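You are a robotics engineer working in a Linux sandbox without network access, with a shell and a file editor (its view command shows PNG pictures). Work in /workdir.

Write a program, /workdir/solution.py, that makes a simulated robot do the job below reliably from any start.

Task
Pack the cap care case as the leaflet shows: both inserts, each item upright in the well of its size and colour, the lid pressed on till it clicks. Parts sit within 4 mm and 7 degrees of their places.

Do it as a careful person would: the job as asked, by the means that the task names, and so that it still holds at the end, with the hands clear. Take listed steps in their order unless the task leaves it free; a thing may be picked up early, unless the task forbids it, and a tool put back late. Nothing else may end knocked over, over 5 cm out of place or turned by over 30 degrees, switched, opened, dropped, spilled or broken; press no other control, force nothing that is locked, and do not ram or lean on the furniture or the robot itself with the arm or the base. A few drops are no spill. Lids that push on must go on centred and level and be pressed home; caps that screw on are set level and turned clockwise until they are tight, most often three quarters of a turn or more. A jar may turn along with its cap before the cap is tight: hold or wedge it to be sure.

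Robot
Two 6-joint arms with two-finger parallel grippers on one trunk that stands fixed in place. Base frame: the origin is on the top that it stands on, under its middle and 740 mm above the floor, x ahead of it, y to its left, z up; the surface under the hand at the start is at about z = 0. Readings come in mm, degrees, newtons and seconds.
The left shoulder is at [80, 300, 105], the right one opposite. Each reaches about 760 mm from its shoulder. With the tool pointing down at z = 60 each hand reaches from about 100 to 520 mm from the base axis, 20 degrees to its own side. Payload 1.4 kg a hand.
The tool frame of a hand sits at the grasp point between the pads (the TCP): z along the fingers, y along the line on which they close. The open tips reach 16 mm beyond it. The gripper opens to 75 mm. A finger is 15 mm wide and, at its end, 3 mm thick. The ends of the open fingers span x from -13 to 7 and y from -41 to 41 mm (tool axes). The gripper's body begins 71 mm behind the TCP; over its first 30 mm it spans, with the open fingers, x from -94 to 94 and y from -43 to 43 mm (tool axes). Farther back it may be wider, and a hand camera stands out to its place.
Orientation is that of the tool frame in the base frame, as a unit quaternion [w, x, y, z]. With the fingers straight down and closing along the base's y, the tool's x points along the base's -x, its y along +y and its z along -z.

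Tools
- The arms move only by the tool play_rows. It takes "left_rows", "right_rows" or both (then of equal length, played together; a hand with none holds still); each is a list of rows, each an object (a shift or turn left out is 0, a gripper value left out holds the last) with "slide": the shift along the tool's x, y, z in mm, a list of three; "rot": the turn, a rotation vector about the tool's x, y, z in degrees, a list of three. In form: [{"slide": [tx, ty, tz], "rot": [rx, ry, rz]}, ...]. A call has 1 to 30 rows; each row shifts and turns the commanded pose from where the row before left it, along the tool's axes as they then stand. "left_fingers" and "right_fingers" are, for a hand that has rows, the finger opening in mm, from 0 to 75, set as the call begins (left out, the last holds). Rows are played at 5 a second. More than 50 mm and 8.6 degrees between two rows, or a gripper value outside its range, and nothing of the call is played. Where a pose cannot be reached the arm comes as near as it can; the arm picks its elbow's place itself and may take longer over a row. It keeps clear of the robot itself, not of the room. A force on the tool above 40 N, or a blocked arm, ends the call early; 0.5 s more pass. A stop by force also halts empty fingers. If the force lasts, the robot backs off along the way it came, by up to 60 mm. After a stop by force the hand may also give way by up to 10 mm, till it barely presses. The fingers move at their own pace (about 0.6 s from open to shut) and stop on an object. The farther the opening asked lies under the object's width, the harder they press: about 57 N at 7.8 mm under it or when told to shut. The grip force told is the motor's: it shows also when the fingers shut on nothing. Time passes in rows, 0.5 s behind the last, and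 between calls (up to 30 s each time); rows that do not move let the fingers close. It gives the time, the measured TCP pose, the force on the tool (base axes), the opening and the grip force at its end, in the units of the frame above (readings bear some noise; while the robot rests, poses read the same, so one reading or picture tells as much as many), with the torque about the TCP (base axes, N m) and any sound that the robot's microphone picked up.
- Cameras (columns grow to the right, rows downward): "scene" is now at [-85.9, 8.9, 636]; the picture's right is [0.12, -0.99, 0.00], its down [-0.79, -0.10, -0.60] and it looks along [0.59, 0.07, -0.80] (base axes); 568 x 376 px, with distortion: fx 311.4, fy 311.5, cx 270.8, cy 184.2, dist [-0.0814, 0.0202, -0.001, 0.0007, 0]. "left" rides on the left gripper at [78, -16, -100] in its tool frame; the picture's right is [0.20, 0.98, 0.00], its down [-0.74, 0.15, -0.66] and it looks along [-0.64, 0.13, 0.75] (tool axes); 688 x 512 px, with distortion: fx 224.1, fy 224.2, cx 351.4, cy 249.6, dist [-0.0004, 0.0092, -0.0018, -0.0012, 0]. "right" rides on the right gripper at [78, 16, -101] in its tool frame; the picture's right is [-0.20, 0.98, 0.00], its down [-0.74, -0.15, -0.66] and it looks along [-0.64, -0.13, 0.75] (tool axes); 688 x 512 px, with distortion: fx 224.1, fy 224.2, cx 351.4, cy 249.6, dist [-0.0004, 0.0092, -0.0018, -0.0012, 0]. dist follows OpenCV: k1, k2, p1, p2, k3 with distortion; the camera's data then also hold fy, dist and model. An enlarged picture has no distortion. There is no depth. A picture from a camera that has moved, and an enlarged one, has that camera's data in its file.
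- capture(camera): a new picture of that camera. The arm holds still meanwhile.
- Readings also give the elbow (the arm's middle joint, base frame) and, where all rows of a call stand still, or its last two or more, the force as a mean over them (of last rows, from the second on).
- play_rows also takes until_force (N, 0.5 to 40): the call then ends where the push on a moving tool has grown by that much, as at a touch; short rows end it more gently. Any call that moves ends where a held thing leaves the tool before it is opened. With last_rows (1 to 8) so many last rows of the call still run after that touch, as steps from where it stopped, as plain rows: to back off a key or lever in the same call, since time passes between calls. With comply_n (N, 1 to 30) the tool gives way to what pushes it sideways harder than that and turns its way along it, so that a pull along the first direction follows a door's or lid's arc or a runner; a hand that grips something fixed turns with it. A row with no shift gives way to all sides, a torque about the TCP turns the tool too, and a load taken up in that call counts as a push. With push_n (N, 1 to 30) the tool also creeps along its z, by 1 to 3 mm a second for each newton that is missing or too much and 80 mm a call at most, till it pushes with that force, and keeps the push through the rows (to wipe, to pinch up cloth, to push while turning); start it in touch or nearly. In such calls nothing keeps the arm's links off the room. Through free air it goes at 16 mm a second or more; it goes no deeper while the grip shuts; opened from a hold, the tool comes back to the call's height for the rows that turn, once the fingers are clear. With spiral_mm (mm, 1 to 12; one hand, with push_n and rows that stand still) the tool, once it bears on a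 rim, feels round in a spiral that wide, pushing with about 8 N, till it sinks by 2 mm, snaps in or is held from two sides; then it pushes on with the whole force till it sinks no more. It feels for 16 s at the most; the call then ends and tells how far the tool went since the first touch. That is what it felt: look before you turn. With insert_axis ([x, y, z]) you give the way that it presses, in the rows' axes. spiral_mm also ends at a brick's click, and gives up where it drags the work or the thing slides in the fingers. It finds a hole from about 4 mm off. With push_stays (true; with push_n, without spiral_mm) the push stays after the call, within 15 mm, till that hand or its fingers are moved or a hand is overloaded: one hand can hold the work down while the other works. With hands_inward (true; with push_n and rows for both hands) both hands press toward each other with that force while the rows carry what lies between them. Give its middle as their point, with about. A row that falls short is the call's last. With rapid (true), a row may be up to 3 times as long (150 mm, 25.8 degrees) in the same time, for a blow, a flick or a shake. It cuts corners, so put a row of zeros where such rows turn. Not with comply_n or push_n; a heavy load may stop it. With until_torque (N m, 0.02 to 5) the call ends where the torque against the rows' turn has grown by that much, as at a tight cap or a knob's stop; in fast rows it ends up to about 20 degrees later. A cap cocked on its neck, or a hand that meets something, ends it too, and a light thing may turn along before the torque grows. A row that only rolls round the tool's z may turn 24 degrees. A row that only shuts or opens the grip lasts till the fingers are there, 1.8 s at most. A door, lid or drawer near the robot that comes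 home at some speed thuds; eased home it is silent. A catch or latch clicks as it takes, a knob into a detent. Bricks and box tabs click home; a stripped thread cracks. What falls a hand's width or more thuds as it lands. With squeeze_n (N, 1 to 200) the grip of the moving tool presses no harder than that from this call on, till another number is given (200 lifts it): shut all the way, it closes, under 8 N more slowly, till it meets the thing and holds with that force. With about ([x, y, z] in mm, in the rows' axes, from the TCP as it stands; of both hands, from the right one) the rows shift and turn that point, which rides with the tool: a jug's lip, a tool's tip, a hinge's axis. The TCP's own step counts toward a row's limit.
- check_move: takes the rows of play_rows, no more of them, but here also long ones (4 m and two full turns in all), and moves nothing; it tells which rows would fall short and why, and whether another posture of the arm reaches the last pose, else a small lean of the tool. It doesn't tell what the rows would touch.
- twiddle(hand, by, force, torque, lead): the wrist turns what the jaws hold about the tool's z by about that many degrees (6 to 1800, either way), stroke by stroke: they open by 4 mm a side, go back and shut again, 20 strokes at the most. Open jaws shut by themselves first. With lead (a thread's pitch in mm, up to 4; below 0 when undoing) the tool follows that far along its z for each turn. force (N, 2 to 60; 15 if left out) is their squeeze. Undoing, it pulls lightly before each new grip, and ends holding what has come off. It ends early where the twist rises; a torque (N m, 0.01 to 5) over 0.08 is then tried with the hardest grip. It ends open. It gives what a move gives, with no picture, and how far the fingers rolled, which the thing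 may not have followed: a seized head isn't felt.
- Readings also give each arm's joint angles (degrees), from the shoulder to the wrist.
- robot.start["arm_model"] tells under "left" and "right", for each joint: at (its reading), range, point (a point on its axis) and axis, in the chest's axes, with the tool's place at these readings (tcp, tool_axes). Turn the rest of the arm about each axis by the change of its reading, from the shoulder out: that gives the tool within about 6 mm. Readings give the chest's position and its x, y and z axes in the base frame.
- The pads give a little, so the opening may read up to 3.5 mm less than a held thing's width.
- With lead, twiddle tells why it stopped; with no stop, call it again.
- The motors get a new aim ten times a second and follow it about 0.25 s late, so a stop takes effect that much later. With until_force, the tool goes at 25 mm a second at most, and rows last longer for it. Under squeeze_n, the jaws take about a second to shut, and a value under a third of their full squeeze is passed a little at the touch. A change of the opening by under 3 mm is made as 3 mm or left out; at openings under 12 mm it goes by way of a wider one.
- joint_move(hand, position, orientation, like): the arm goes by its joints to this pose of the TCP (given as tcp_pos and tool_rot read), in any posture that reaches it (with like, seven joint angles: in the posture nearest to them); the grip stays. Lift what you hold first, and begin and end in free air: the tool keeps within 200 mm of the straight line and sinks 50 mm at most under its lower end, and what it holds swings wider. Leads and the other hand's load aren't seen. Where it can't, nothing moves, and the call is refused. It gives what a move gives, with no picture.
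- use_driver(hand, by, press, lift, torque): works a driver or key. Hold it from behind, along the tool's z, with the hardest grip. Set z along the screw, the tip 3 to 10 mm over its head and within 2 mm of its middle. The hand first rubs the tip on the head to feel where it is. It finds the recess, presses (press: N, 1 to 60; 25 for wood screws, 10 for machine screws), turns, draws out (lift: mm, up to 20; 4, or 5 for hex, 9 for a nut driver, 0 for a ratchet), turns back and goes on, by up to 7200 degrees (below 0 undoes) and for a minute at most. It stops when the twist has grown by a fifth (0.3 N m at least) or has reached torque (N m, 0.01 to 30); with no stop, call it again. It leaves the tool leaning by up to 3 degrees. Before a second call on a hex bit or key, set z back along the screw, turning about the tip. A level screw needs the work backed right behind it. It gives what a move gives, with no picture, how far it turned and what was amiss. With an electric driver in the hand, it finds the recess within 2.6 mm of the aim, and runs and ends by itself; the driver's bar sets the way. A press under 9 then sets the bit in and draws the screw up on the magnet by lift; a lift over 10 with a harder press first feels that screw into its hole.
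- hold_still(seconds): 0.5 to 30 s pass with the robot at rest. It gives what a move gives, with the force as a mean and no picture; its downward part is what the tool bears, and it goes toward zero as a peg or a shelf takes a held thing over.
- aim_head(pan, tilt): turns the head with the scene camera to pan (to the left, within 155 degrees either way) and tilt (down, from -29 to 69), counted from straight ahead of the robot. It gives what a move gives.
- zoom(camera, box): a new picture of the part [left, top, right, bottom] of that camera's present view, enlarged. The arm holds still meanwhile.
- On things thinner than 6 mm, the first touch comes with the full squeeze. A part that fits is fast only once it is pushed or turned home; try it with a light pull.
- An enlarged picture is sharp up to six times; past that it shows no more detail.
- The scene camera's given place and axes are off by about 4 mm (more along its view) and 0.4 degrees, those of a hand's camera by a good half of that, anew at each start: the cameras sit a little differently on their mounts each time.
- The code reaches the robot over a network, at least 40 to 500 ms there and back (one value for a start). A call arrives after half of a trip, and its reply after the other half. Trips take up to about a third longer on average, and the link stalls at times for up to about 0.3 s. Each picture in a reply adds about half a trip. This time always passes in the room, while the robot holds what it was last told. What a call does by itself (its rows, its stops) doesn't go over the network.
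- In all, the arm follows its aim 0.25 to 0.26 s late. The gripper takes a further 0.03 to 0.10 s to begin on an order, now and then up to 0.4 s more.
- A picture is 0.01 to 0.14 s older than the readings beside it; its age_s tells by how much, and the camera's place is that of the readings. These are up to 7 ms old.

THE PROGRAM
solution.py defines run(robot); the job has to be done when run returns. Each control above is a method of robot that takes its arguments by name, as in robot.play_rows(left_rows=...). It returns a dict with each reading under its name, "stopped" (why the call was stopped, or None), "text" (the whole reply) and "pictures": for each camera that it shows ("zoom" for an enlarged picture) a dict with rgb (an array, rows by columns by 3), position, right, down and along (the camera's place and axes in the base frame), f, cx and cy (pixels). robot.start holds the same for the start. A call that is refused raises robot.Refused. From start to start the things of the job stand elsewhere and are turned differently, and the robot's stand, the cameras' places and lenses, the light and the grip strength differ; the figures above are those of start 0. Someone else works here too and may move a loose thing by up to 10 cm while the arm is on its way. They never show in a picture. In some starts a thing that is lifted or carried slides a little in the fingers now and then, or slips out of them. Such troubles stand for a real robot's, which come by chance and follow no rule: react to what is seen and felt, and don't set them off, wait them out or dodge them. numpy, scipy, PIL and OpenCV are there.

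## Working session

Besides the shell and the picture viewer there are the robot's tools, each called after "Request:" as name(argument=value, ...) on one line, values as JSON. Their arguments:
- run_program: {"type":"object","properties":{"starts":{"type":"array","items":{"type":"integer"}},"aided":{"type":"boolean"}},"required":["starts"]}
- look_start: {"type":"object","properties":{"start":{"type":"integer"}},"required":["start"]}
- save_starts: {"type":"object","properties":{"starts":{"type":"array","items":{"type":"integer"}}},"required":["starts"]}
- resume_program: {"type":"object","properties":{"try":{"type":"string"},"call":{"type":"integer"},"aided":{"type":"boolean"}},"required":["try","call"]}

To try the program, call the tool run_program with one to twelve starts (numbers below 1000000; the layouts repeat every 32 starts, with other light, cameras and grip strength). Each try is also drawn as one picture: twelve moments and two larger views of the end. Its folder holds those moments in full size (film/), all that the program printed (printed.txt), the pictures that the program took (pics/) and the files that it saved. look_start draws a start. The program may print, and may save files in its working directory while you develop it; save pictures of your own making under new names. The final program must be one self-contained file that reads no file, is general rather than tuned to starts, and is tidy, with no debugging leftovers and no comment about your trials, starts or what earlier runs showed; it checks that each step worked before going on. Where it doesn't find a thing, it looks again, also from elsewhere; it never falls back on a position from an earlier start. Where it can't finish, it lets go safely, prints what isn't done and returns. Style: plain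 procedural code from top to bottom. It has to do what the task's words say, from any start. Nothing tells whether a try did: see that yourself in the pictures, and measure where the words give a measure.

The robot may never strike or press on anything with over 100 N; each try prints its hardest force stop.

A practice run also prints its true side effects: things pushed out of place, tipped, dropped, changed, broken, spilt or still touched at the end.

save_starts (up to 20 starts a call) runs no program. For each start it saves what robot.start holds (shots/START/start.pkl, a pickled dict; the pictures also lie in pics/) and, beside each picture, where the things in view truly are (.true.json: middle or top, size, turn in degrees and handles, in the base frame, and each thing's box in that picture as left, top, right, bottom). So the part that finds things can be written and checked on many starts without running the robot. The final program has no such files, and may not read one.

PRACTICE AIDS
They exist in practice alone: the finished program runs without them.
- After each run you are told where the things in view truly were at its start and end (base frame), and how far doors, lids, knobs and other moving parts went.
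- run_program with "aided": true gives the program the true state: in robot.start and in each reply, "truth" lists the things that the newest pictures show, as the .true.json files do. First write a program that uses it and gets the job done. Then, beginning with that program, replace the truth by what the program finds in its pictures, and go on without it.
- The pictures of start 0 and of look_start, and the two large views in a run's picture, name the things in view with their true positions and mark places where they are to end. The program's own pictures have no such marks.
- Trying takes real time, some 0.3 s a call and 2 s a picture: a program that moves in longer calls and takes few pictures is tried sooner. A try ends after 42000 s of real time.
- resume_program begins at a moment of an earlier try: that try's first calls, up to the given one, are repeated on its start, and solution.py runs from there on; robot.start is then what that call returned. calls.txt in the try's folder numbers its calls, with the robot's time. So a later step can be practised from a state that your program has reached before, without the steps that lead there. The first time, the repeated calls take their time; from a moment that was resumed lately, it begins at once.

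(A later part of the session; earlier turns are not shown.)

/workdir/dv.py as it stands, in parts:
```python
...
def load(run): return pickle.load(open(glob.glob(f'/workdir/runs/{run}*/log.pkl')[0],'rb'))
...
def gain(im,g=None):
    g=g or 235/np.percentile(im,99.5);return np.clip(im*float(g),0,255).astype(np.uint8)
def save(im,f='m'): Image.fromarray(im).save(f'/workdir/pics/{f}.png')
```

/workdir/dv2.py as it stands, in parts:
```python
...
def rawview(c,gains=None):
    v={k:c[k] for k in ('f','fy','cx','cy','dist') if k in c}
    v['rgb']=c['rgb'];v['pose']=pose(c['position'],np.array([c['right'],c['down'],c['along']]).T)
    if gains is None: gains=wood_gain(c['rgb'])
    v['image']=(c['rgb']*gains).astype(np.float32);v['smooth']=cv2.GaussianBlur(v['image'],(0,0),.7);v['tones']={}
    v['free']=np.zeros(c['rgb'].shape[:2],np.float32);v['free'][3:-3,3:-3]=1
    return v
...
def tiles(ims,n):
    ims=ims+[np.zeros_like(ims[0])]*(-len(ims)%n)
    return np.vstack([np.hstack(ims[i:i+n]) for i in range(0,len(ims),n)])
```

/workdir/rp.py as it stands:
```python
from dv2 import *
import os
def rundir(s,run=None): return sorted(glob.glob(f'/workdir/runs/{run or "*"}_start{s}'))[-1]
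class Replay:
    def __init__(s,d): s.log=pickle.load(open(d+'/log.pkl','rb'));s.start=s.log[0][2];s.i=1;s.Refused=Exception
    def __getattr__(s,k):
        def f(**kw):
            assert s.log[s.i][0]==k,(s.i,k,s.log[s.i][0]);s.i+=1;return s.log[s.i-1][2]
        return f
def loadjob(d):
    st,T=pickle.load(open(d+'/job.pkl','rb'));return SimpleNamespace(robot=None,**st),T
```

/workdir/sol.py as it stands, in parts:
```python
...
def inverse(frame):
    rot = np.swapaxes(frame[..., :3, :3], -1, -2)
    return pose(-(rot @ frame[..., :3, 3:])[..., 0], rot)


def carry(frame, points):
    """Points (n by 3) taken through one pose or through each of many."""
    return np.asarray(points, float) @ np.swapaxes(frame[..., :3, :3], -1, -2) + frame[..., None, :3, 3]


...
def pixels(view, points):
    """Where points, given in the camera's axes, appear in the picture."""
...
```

```bash
cd /workdir; cat runs/029_start32/notes.txt; cat runs/029_start33/notes.txt | cut -c1-200
```

```text
[33] snap
[33] PLAN green insert right 32 tilt 50 lean 8 w 32 cost 5.9 care case [74.5  0.   6. ] 1s ([548.0, -349.0, 21.0], -90.0, 0) [ 546.7 -349.5    0.1]
[35]   check right green insert 0.86/1.0 [ 0.  0. -0. -0. -0. -0.]
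[36]   glide err [ 0.9  0.2  1.   0.2 -0.3  0.2]
[37]   check right green insert 0.87/1.0 [ 0.  0. -0. -0. -0. -0.]
[38]   glide err [ 2.8  0.4  2.4  0.5 -0.3 -0.1]
[40]   glide err [ 8.5 -2.5  8.   0.7 -0.2 -0.1]
[41]   check right green insert 0.89/0.9 [-0.6 -0.  -1.  -2.5  0.6  0.8]
[41] take 31.8 ([545.0, -350.0, 41.0], -89.0, 4) [-0.3 -0.3 -1.5 -1.1 -0.6  2.4]
[44]   check right green insert 0.75/0.9 [-0.   0.  -0.   0.1  0.  -0. ]
[44]   CHECK FAILED right care case 0.45/0.0 0.36/0.0 [0. 0. 0. 0. 0. 0.]
[44] PUT FAILED ([357.0, 252.0, 62.0], 88.0, 2) [353.2 253.6  45.3]
[44] PLAN green insert right held tilt 51 lean 0 w 33 cost 0.3 care case [74.5  0.   6. ] 0s ([357.0, 252.0, 62.0], 88.0, 2) [353.2 253.6  45.3]
[46]   check right green insert 0.77/0.9 [ 0.   0.1 -0.1  0.   0.   0. ]
[46]   CHECK FAILED right care case 0.43/0.0 0.44/0.0 [0. 0. 0. 0. 0. 0.]
[46] PUT FAILED ([355.0, 254.0, 62.0], 89.0, 2) [351.6 255.4  45.6]
[46] PLAN green insert right held tilt 51 lean 0 w 33 cost 0.3 care case [74.5  0.   6. ] 0s ([355.0, 254.0, 62.0], 89.0, 2) [351.6 255.4  45.6]
[48]   check right green insert 0.76/0.9 [-0.  0. -0.  0.  0.  0.]
[48]   CHECK FAILED right care case 0.45/0.0 0.44/0.0 [0. 0. 0. 0. 0. 0.]
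[48] PUT FAILED ([354.0, 255.0, 68.0], 89.0, 1) [350.7 256.1  51.5]
[48] PLAN green insert right held tilt 51 lean 0 w 33 cost 0.3 care case [74.5  0.   6. ] 0s ([354.0, 255.0, 68.0], 89.0, 1) [350.7 256.1  51.5]
[50]   check right green insert 0.77/0.9 [-0.  0. -0.  0.  0.  0.]
[50]   CHECK FAILED right care case 0.45/0.0 0.30/0.0 [0. 0. 0. 0. 0. 0.]
[50] PUT FAILED ([353.0, 254.0, 64.0], 89.0, 1) [349.9 255.2  47.1]
[50] PLAN green insert right held tilt 51 lean 0 w 33 cost 0.3 care case [74.5  0.   6. ] 0s ([353.0, 254.0, 64.0], 89.0, 1) [349.9 255.2  47.1]
[52]   check right green insert 0.77/0.9 [-0.  0. -0.  0.  0.  0.]
[52]   CHECK FAILED right care case 0.45/0.0 0.46/0.0 [0. 0. 0. 0. 0. 0.]
[52] PUT FAILED ([353.0, 254.0, 66.0], 89.0, 1) [350.5 255.6  48.9]
[52] PLAN green insert right held tilt 51 lean 0 w 33 cost 0.3 care case [74.5  0.   6. ] 0s ([353.0, 254.0, 66.0], 89.0, 1) [350.5 255.6  48.9]
[54]   check right green insert 0.77/0.9 [-0.  0.  0.  0.  0. -0.]
[54]   CHECK FAILED right care case 0.31/0.0 0.40/0.0 [0. 0. 0. 0. 0. 0.]
[54] PUT FAILED ([353.0, 255.0, 69.0], 89.0, 1) [351.2 256.   52.3]
[54] PLAN green insert right held tilt 51 lean 0 w 33 cost 0.3 care case [74.5  0.   6. ] 0s ([353.0, 255.0, 69.0], 89.0, 1) [351.2 256.   52.3]
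[56]   check right green insert 0.77/0.9 [-0.  0. -0.  0.  0.  0.]
[56]   CHECK FAILED right care case - - [0. 0. 0. 0. 0. 0.]
[56] PUT FAILED ([353.0, 254.0, 61.0], 89.0, 1) [350.4 255.3  44.3]
[56] PLAN green insert right held tilt 51 lean 0 w 33 cost 0.3 care case [74.5  0.   6. ] 0s ([353.0, 254.0, 61.0], 89.0, 1) [350.4 255.3  44.3]
[58]   check right green insert 0.73/0.9 [-0.  0. -0.  0.  0.  0.]
[58]   CHECK FAILED right care case 0.40/0.0 0.41/0.0 [0. 0. 0. 0. 0. 0.]
[58] PUT FAILED ([353.0, 254.0, 65.0], 89.0, 1) [350.8 255.1  48.4]
[58] PLAN green insert right held tilt 51 lean 0 w 33 cost 0.3 care case [74.5 -0.   6. ] 0s ([353.0, 254.0, 65.0], 89.0, 1) [350.8 255.1  48.4]
[60]   check right green insert 0.76/0.9 [-0.  0. -0.  0.  0.  0.]
[60]   CHECK FAILED right care case 0.32/0.0 0.32/0.0 [0. 0. 0. 0. 0. 0.]
[60] PUT FAILED ([353.0, 255.0, 70.0], 89.0, 1) [350.7 255.9  53. ]
[60] PLAN green insert right held tilt 51 lean 0 w 33 cost 0.3 care case [74.5 -0.   6. ] 0s ([353.0, 255.0, 70.0], 89.0, 1) [350.7 255.9  53. ]
[62]   check right green insert 0.76/0.9 [-0.  0. -0.  0.  0. -0.]
[62]   CHECK FAILED right care case 0.27/0.0 0.36/0.0 [0. 0. 0. 0. 0. 0.]
[62] PUT FAILED ([353.0, 255.0, 64.0], 89.0, 1) [350.9 256.2  47.7]
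[62] NOT PACKED green insert ([353.0, 255.0, 64.0], 89.0, 1)
[62] snap
[33] snap
[33] PLAN green insert right 29 tilt 31 lean 8 w 32 cost 3.0 care case [74.5  0.   6. ] 1s ([538.0, -347.0, 21.0], -85.0, 0) [ 536.3 -346.5    0.1]
[35]   check right green insert 0.85/1.0 [ 0.  0. -0. -0. -0. -0.]
[36]   glide err [ 0.7 -0.2 -0.2 -0.2 -0.3 -0.2]
[37]   check right green insert 0.85/0.9 [ 0.  0. -0. -0. -0. -0.]
[38]   glide err [ 0.7 -0.8 -0.6  0.  -0.3  0.1]
[40]   glide err [ 5.5 -3.2  8.9  1.2  0.2 -0.9]
[41]   check right green insert 0.85/0.8 [ 1.1 -4.3 -1.6 -7.4  0.2 -0. ]
[41] TAKE FAILED 33.0 ([532.0, -348.0, 42.0], -85.0, 1) [ 0.6 -0.3 -3.  -6.4 -0.2  3.8]
[41] PLAN green insert right held tilt 31 lean 0 w 34 cost 1.0 None [130.  60.   0.] 4s ([532.0, -348.0, 42.0], -85.0, 1) [ 530.2 -348.2   22. ]
[43]   check right green insert 0.84/0.8 [-0.1  0.1 -0.   0.1  0.  -0. ]
[44]   glide to 8 [ 0.4 -0.9 29.4 -0.3  0.4  0.1] -> [ 1.1 -1.1  6.5 -0.2  0.  -0.3] [-0.3, -0.3, -0.9]
[45]   check right green insert 0.83/0.8 [-0.   0.  -0.   0.1  0.  -0. ]
[46]   glide to -4 [ 1.4 -1.   6.7 -0.2 -0.1 -0.3] -> [ 1.5  0.9  4.6  0.4 -0.1  0.2] [-1.0, 1.7, 2.4]
[47]   glide to -1 [ 1.5  0.9  4.6  0.4 -0.1  0.2] -> [-0.5  0.7  5.2  1.  -0.4  0.6] [-1.2, 2.6, 10.1]
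[48]   glide to -1 [-0.5  0.7  5.2  1.  -0.4  0.6] -> [ 0.9  0.5  3.3 -0.1 -0.5  0.4] [-1.1, -0.4, 9.7]
[50]   glide err [10.  -0.7 17.4  1.1  0.3  0.5]
[51]   check right green insert 0.82/0.8 [-0.2 -2.5  0.   0.   0.   1.3]
[51] put ([136.0, 56.0, 21.0], 1.0, 0) [129.8  57.5   0. ]
[51] PLAN green insert left 15 tilt 8 lean 0 w 12 cost 0.1 care case [74.5  0.   6. ] 1s ([136.0, 56.0, 21.0], 1.0, 0) [129.8  57.5   0. ]
[55]   check left green insert 0.85/0.8 [ 0.5  0.2  0.   0.   0.  -0. ]
[56]   glide err [ 3.4 -1.9  0.1 -0.1  0.2  0.1]
[57]   check left green insert 0.84/0.8 [-0.1  0.   0.   0.   0.  -0. ]
[58]   glide err [ 0.6 -1.6 -0.4  0.2 -0.1 -0.2]
[60]   glide err [ 2.4 -0.7  4.2  0.2  0.7 -0. ]
[61]   check left green insert 0.82/0.8 [-3.3  0.9  0.  -0.1  0.2  0.1]
[61] take 11.6 ([132.0, 58.0, 38.0], 2.0, 1) [-0.1  0.2  0.5 -0.2 -0.   0.1]
[63]   check left green insert 0.84/0.8 [-0. -0.  0. -0. -0.  0.]
[63]   check left care case 0.85/0.2 [-0.  0. -0. -0.  0. -0.]
[64]   glide to 31 [-2.   0.4 46.9 -0.1  0.  -0.1] -> [ 0.7 -0.7 32.3 -0.2  0.1  0.1] [0.2, 0.1, -0.9]
[65]   check left green insert 0.85/0.8 [ 0. -0. -0. -0. -0.  0.]
[65]   check left care case 0.82/0.2 [-0.  0.  0.  0. -0.  0.]
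[66]   glide to 31 [ 1.4 -1.3 33.  -0.2  0.   0. ] -> [ 0.8 -0.3 30.3 -0.1  0.  -0. ] [1.1, 0.5, -0.3]
[67]   check left green insert 0.85/0.8 [-0. -0.  0. -0. -0.  0.]
[67]   check left care case 0.83/0.2 [-0.  0.  0. -0. -0.  0.]
[68]   glide to 31 [ 1.7 -0.7 30.7 -0.1  0.   0. ] -> [-0.7 -0.1 30.4  0.2  0.   0.2] [0.0, 0.2, 0.0]
[69]   check left green insert 0.86/0.8 [-0. -0. -0.  0. -0.  0.]
[69]   check left care case 0.81/0.2 [ 0.  0.  0. -0. -0.  0.]
[70]   glide to 19 [-0.3 -0.4 30.9  0.2  0.1  0.1] -> [-0.1  1.8 18.3  0.2  0.1  0.1] [0.8, -0.5, -0.6]
[71]   glide to -1 [-0.1  1.8 18.3  0.2  0.1  0.1] -> [-0.1  1.5  1.8  0.6  0.   0. ] [0.3, 0.6, 3.3]
[72]   glide to -1 [-0.1  1.5  1.8  0.6  0.   0. ] -> [ 0.1  1.1  0.6 -0.3 -0.1 -0.1] [3.5, -1.0, 5.3]
[74]   glide err [-2.3  0.1  6.9 -0.2 -0.2  0. ]
[75]   check left green insert 0.86/0.8 [-0.2  0.7  0.1 -0.  -0.  -0.1]
[75] put ([319.0, 193.0, 27.0], 90.0, 0) [316.8 192.5   5.8]
[75] PACKED green insert ([319.0, 193.0, 27.0], 90.0, 0)
[75] snap
[75] PLAN grey insert right 26 tilt 8 lean 8 w 32 cost 3.0 care case [-74.5   0.    6. ] 14s ([529.0, -173.0, 21.0], -90.0, 0) [ 527.7 -173.2    0. ]
[78]   check right grey insert 0.86/0.9 [-0. -0.  0. -0. -0.  0.]
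[79]   glide err [ 3.2 -1.8  1.5  0.3 -0.1 -0.2]
[80]   check right grey insert 0.85/0.8 [-0.  0. -0. -0. -0.  0.]
[81]   glide err [ 2.2 -1.  -1.7 -0.2 -0.1  0.1]
[83]   glide err [ 1.5 -3.3 10.4  1.3 -0.3 -0.2]
[84]   check right grey insert 0.84/0.8 [ 3.4 -5.3 -3.9 -7.1 -0.1 -0.4]
[84] TAKE FAILED 32.5 ([522.0, -176.0, 40.0], -90.0, 1) [ 2.8 -0.1 -4.7 -7.1  0.1  0.6]
[84] PLAN grey insert right held tilt 8 lean 0 w 34 cost 1.9 care case [-74.5  -0.    6. ] 12s ([522.0, -176.0, 40.0], -90.0, 1) [ 521.3 -177.4   19.8]
[87]   check right grey insert 0.78/0.8 [-0.   0.1 -0.   0.1  0.1 -0. ]
[87]   CHECK FAILED right care case 0.00/0.3 0.00/0.3 [0. 0. 0. 0. 0. 0.]
[87] PUT FAILED ([315.0, 41.0, 90.0], 90.0, 7) [315.8  43.   69.7]
[87] PLAN grey insert right held tilt 8 lean 0 w 33 cost 1.8 care case [-74.5  -0.    6. ] 0s ([315.0, 41.0, 90.0], 90.0, 7) [315.8  43.   69.7]
[89]   check right grey insert 0.78/0.8 [-0.   0.  -0.   0.1  0.  -0. ]
[89]   CHECK FAILED right care case 0.00/0.3 0.00/0.3 [0. 0. 0. 0. 0. 0.]
[89] PUT FAILED ([316.0, 42.0, 83.0], 90.0, 7) [317.   43.7  62.8]
[89] PLAN grey insert right held tilt 8 lean 0 w 33 cost 1.8 care case [-74.5   0.    6. ] 0s ([316.0, 42.0, 83.0], 90.0, 7) [317.   43.7  62.8]
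[91]   check right grey insert 0.79/0.8 [-0.  0.  0.  0.  0. -0.]
[91]   CHECK FAILED right care case 0.00/0.3 0.00/0.3 [0. 0. 0. 0. 0. 0.]
[91] PUT FAILED ([317.0, 40.0, 84.0], 91.0, 7) [318.   42.2  63.4]
[91] PLAN grey insert right held tilt 8 lean 0 w 33 cost 1.8 care case [-74.5   0.    6. ] 0s ([317.0, 40.0, 84.0], 91.0, 7) [318.   42.2  63.4]
[93]   check right grey insert 0.78/0.8 [-0.  0. -0.  0.  0. -0.]
[93]   CHECK FAILED right care case 0.00/0.3 0.00/0.3 [0. 0. 0. 0. 0. 0.]
[93] PUT FAILED ([317.0, 42.0, 84.0], 91.0, 7) [318.1  43.4  63.9]
[93] PLAN grey insert right held tilt 8 lean 0 w 33 cost 1.8 care case [-74.5   0.    6. ] 0s ([317.0, 42.0, 84.0], 91.0, 7) [318.1  43.4  63.9]
[95]   check right grey insert 0.78/0.8 [ 0.  0.  0.  0.  0. -0.]
[95]   CHECK FAILED right care case 0.00/0.3 0.00/0.3 [0. 0. 0. 0. 0. 0.]
[95] PUT FAILED ([317.0, 42.0, 84.0], 91.0, 7) [317.8  44.1  63.8]
[95] PLAN grey insert right held tilt 8 lean 0 w 33 cost 1.8 care case [-74.5   0.    6. ] 0s ([317.0, 42.0, 84.0], 91.0, 7) [317.8  44.1  63.8]
[97]   check right grey insert 0.79/0.8 [-0.  0. -0.  0.  0. -0.]
[97]   CHECK FAILED right care case 0.00/0.3 0.00/0.3 [0. 0. 0. 0. 0. 0.]
[97] PUT FAILED ([317.0, 41.0, 82.0], 91.0, 7) [317.3  42.6  62. ]
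[97] PLAN grey insert right held tilt 8 lean 0 w 33 cost 1.8 care case [-74.5   0.    6. ] 0s ([317.0, 41.0, 82.0], 91.0, 7) [317.3  42.6  62. ]
[99]   check right grey insert 0.78/0.8 [-0.  0.  0.  0.  0. -0.]
[99]   CHECK FAILED right care case 0.00/0.3 0.00/0.3 [0. 0. 0. 0. 0. 0.]
[99] PUT FAILED ([317.0, 42.0, 85.0], 91.0, 7) [318.8  43.3  65. ]
[99] PLAN grey insert right held tilt 8 lean 0 w 33 cost 1.7 care case [-74.5   0.    6. ] 0s ([317.0, 42.0, 85.0], 91.0, 7) [318.8  43.3  65. ]
[101]   check right grey insert 0.79/0.8 [-0.  0.  0.  0.  0. -0.]
[101]   CHECK FAILED right care case 0.00/0.3 0.00/0.3 [0. 0. 0. 0. 0. 0.]
[101] PUT FAILED ([317.0, 41.0, 82.0], 91.0, 7) [317.2  42.9  62.1]
[101] PLAN grey insert right held tilt 8 lean 0 w 33 cost 1.7 care case [-74.5   0.    6. ] 0s ([317.0, 41.0, 82.0], 91.0, 7) [317.2  42.9  62.1]
[103]   check right grey insert 0.78/0.8 [ 0.  0. -0.  0.  0. -0.]
[103]   CHECK FAILED right care case 0.00/0.3 0.00/0.3 [0. 0. 0. 0. 0. 0.]
[103] PUT FAILED ([317.0, 41.0, 84.0], 91.0, 7) [318.   43.   63.9]
[103] NOT PACKED grey insert ([317.0, 41.0, 84.0], 91.0, 7)
[103] snap
```

```bash
cd /workdir; python3 - <<'E'
from rp import *
job,T=loadjob(rundir(52,'016'))
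print(T.get('lint refill'))
log=pickle.load(open(rundir(52,'016')+'/log.pkl','rb'))
ims=[]
for i,(k,kw,r) in enumerate(log):
    for t in r.get('truth',[]):
        if t['name']=='lint refill' and r.get('pictures') and i:
            c=list(r['pictures'].values())[0];v=rawview(c,1.0)
            p=pixels(v,carry(inverse(v['pose']),[t['centre']]))[0];print(i,k,p)
            ims.append(cv2.resize(cv2.getRectSubPix(gain(c['rgb']),(120,120),(float(p[0]),float(p[1]))),None,fx=2.5,fy=2.5))
save(tiles(ims,5))
E
```

```text
NoneTraceback (most recent call last):
  File "<stdin>", line 12, in <module>
  File "/workdir/dv2.py", line 26, in tiles
    ims=ims+[np.zeros_like(ims[0])]*(-len(ims)%n)
                           ~~~^^^
IndexError: list index out of range
```

View /workdir/pics/m.png

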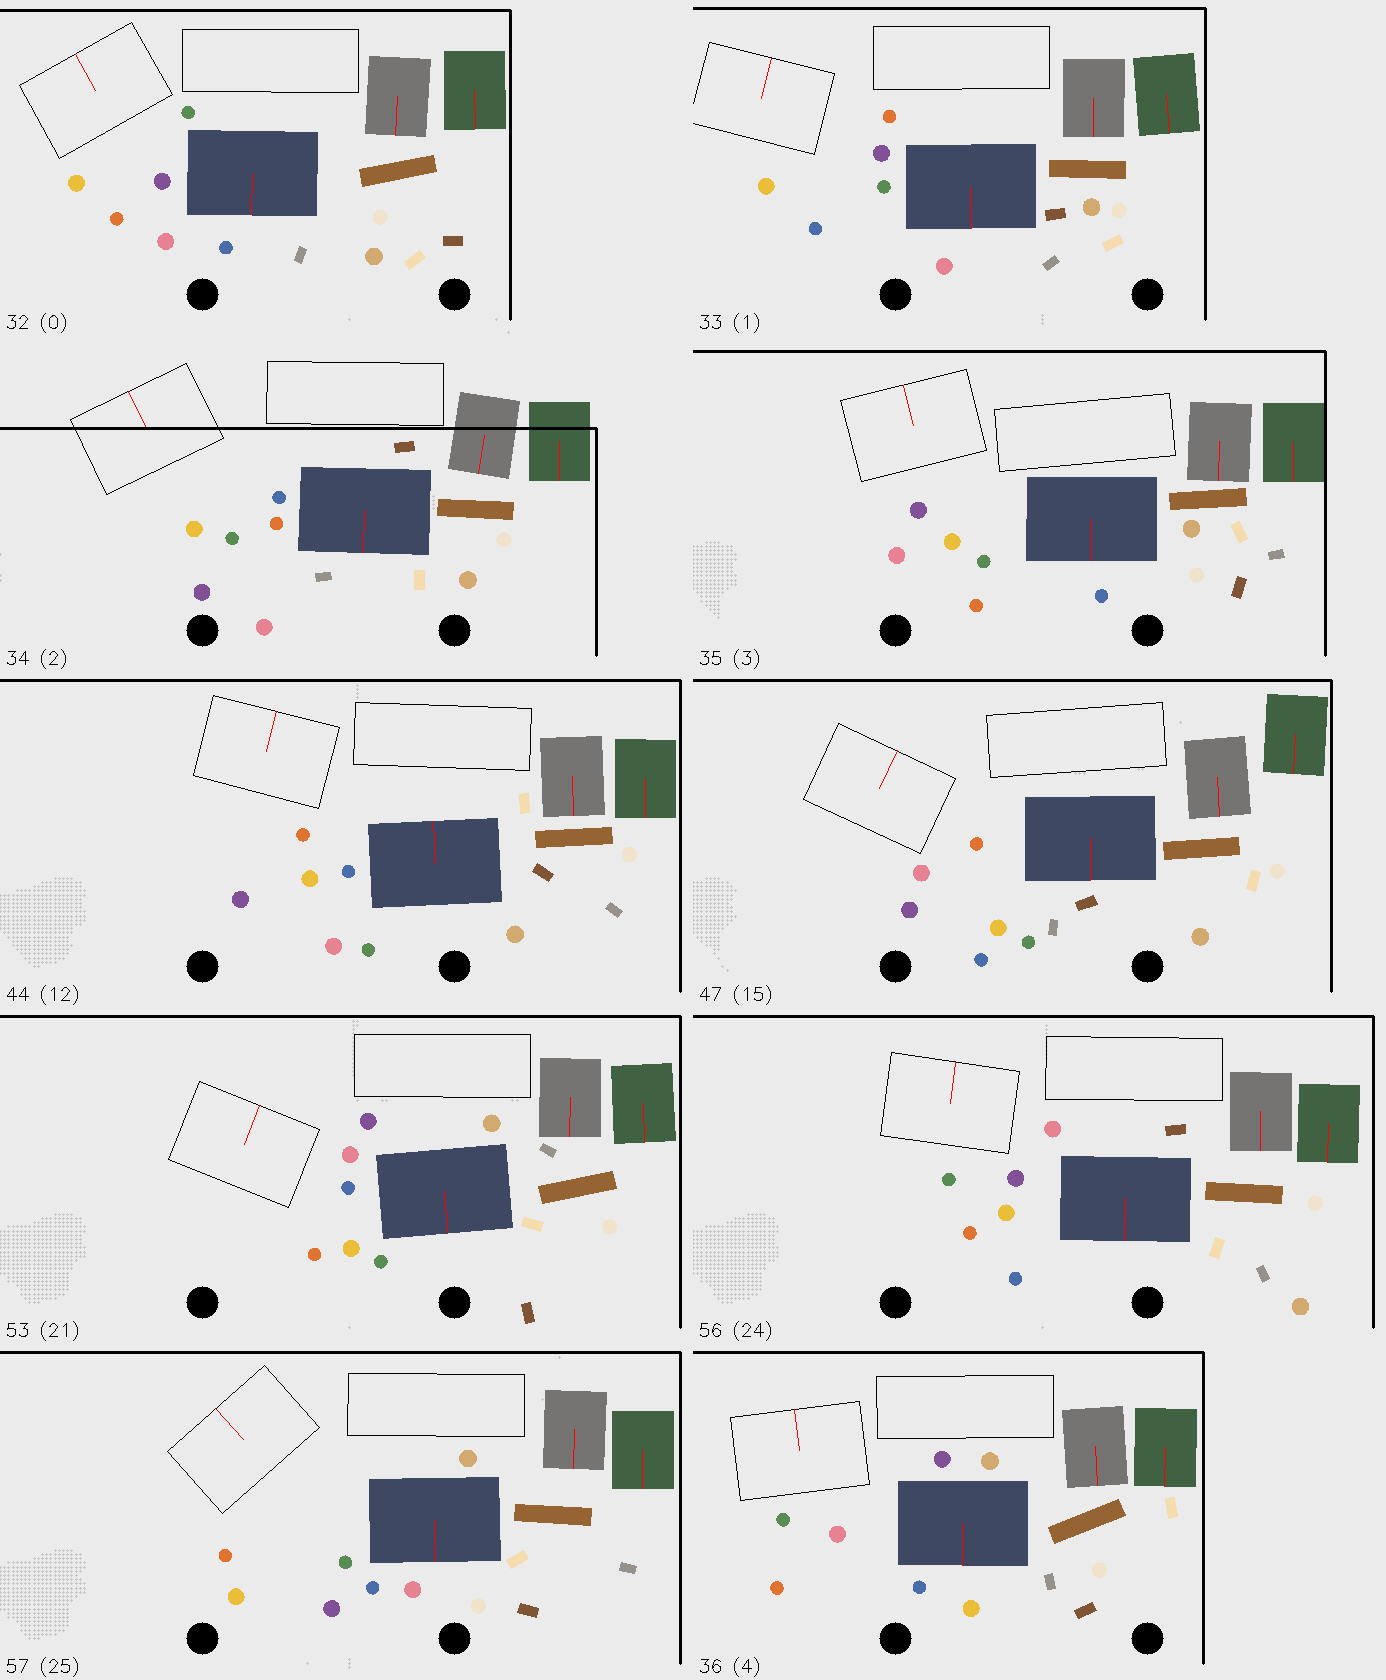

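```bash
cd /workdir; grep -l "lint refill" shots/20/pics/*.json shots/20/*.json 2>/dev/null; python3 - <<'E'
from rp import *
import json
for f in glob.glob('shots/*/pics/*.true.json'):
    if '/20/' in f:
        d=json.load(open(f));d=d if isinstance(d,list) else d.get('things',d)
        print(f,[(t['name'][:5],t['centre'][:2]) for t in d])
log=pickle.load(open(rundir(52,'016')+'/log.pkl','rb'))
ims=[(i,k,cv2.resize(gain(list(r['pictures'].values())[0]['rgb']),(480,320))) for i,(k,kw,r) in enumerate(log) if r.get('pictures') and i]
print([(i,k) for i,k,_ in ims])
save(tiles([im for i,k,im in ims[5:10]+ims[14:21]],4))
E
```

```text
shots/20/pics/000_scene.true.json [('care ', [317.0, -187.0]), ('grey ', [497.0, -476.0]), ('wash ', [148.0, 175.0]), ('rinse', [296.0, 64.0]), ('proof', [214.0, 181.0]), ('wax j', [483.0, -238.0]), ('paste', [158.0, 103.0]), ('balm ', [417.0, 25.0]), ('green', [499.0, -639.0]), ('red f', [318.0, -429.0]), ('black', [312.0, -474.0]), ('purpl', [305.0, -518.0]), ('teal ', [299.0, -563.0]), ('suede', [286.0, -649.0]), ('sweat', [157.0, -462.0]), ('felt ', [108.0, -589.0])]
shots/20/pics/000_right.true.json [('care ', [317.0, -187.0]), ('grey ', [497.0, -476.0]), ('wash ', [148.0, 175.0]), ('rinse', [296.0, 64.0]), ('proof', [214.0, 181.0]), ('wax j', [483.0, -238.0]), ('paste', [158.0, 103.0]), ('balm ', [417.0, 25.0]), ('green', [499.0, -639.0]), ('red f', [318.0, -429.0]), ('black', [312.0, -474.0]), ('purpl', [305.0, -518.0]), ('teal ', [299.0, -563.0]), ('suede', [286.0, -649.0]), ('sweat', [157.0, -462.0]), ('felt ', [108.0, -589.0])]
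shots/20/pics/000_left.true.json [('care ', [317.0, -187.0]), ('grey ', [497.0, -476.0]), ('wash ', [148.0, 175.0]), ('rinse', [296.0, 64.0]), ('proof', [214.0, 181.0]), ('wax j', [483.0, -238.0]), ('paste', [158.0, 103.0]), ('balm ', [417.0, 25.0]), ('green', [499.0, -639.0]), ('red f', [318.0, -429.0]), ('black', [312.0, -474.0]), ('purpl', [305.0, -518.0]), ('teal ', [299.0, -563.0]), ('suede', [286.0, -649.0]), ('sweat', [157.0, -462.0]), ('felt ', [108.0, -589.0])]
[(5, 'zoom'), (6, 'zoom'), (8, 'zoom'), (9, 'zoom'), (10, 'capture'), (12, 'zoom'), (13, 'zoom'), (14, 'capture'), (16, 'zoom'), (17, 'zoom'), (20, 'zoom'), (21, 'zoom'), (23, 'zoom'), (24, 'zoom'), (26, 'zoom'), (27, 'zoom'), (28, 'capture'), (32, 'zoom'), (33, 'zoom'), (35, 'zoom'), (36, 'zoom'), (38, 'zoom'), (39, 'zoom'), (40, 'capture'), (43, 'zoom'), (45, 'zoom'), (47, 'zoom'), (49, 'zoom'), (51, 'capture'), (53, 'capture'), (56, 'capture'), (58, 'capture')]
```

View /workdir/pics/m.png

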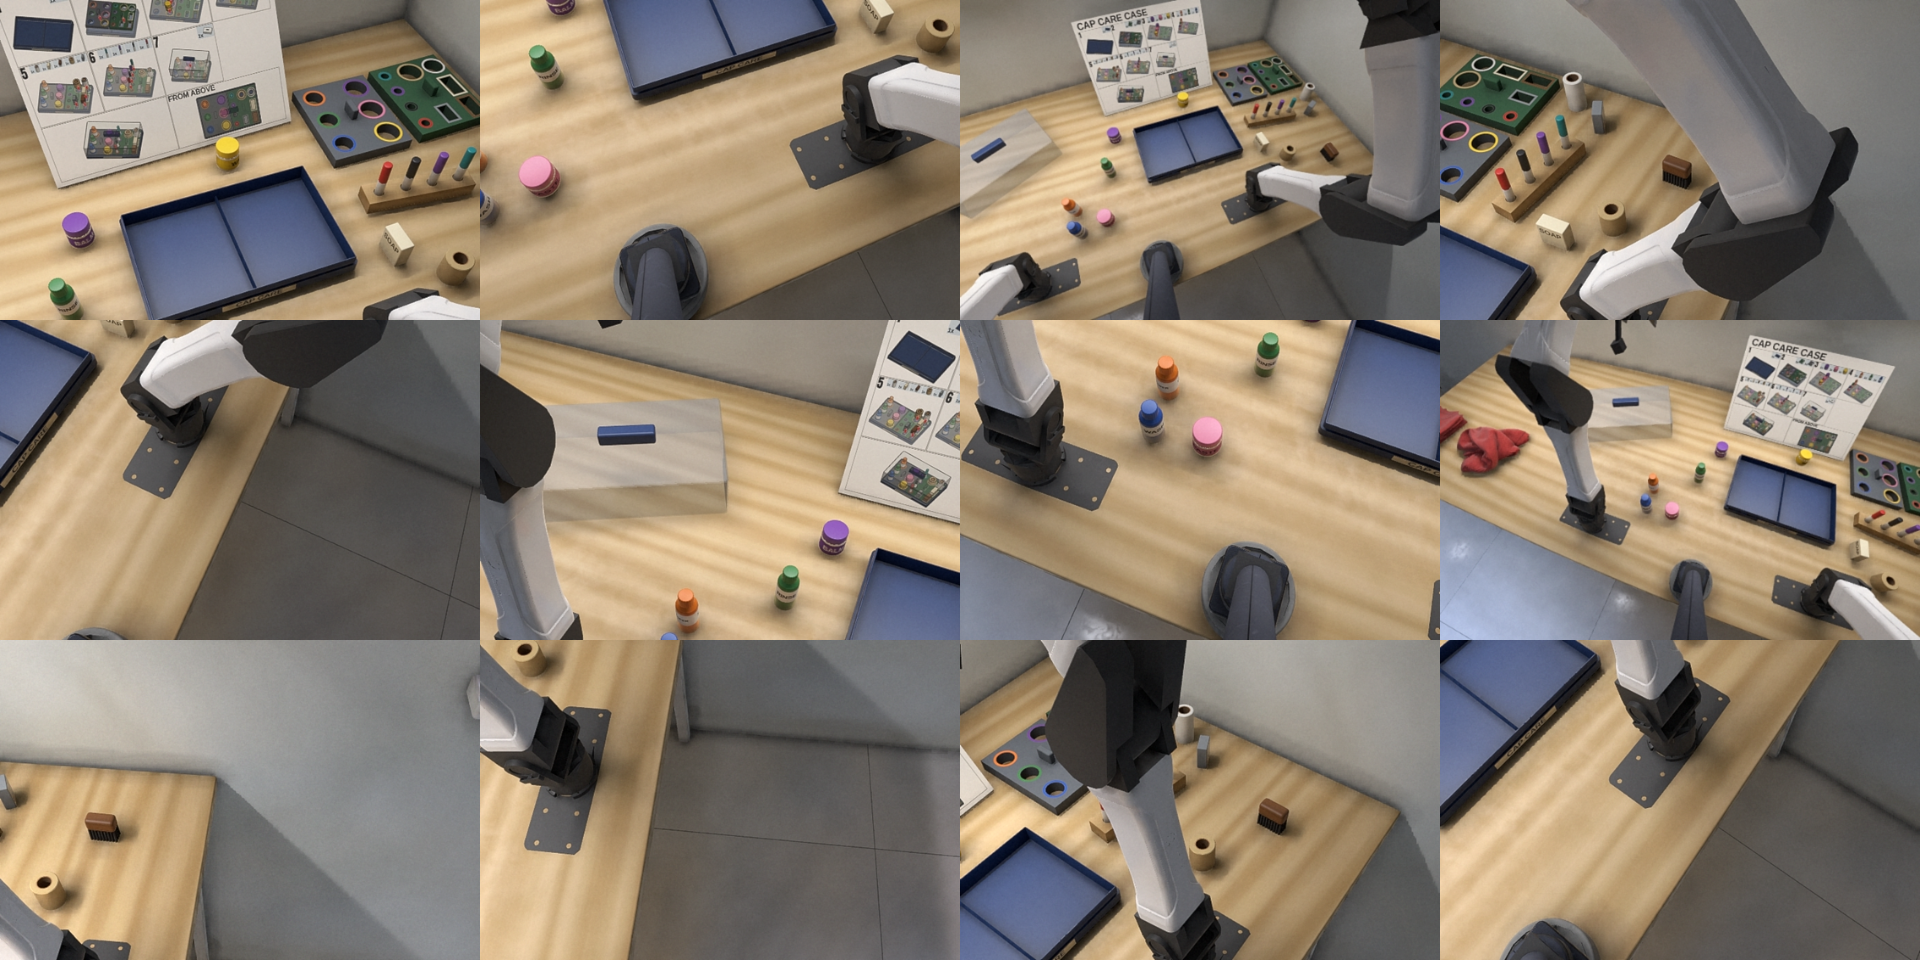

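```bash
cd /workdir; ls; wc -l src/*.py; cat build.sh
```

```text
a1.py
a2.pkl
a2.py
a3.py
build.sh
dv.py
dv2.py
e1.py
e10.py
e11.py
e12.py
e13.py
e14.py
e15.py
e16.py
e2.py
e3.py
e4.py
e5.py
e6.py
e7.py
e8.py
e9.py
exp_lib.py
g1.py
g10.py
g2.py
g3.py
g4.py
g5.py
g6.py
g7.py
g8.py
g9.py
h1.py
h2.py
h3.py
h4.py
h5.py
h6.py
h7.py
h8.py
h9.py
k1.py
k2.py
kin.py
kin0.py
mont.py
mp.py
pics
resume.txt
rp.py
runs
shots
sol.py
solution.py
spy.py
src
start0
sv.py
tab.py
trk.py
xl.py
  104 src/10_base.py
  267 src/20_shapes.py
  121 src/30_arm.py
  198 src/40_vision.py
  298 src/45_belief.py
  144 src/50_find.py
  130 src/55_clear.py
   70 src/60_move.py
  196 src/65_plan.py
   73 src/70_survey.py
  148 src/80_handle.py
   46 src/90_run.py
 1795 total
#!/bin/bash
cd /workdir
cat src/[0-9]*.py > sol.py
if [ -n "$1" ]; then cat sol.py "$@" > solution.py; else cp sol.py solution.py; fi
python3 -c "import ast;ast.parse(open('/workdir/solution.py').read())"
```

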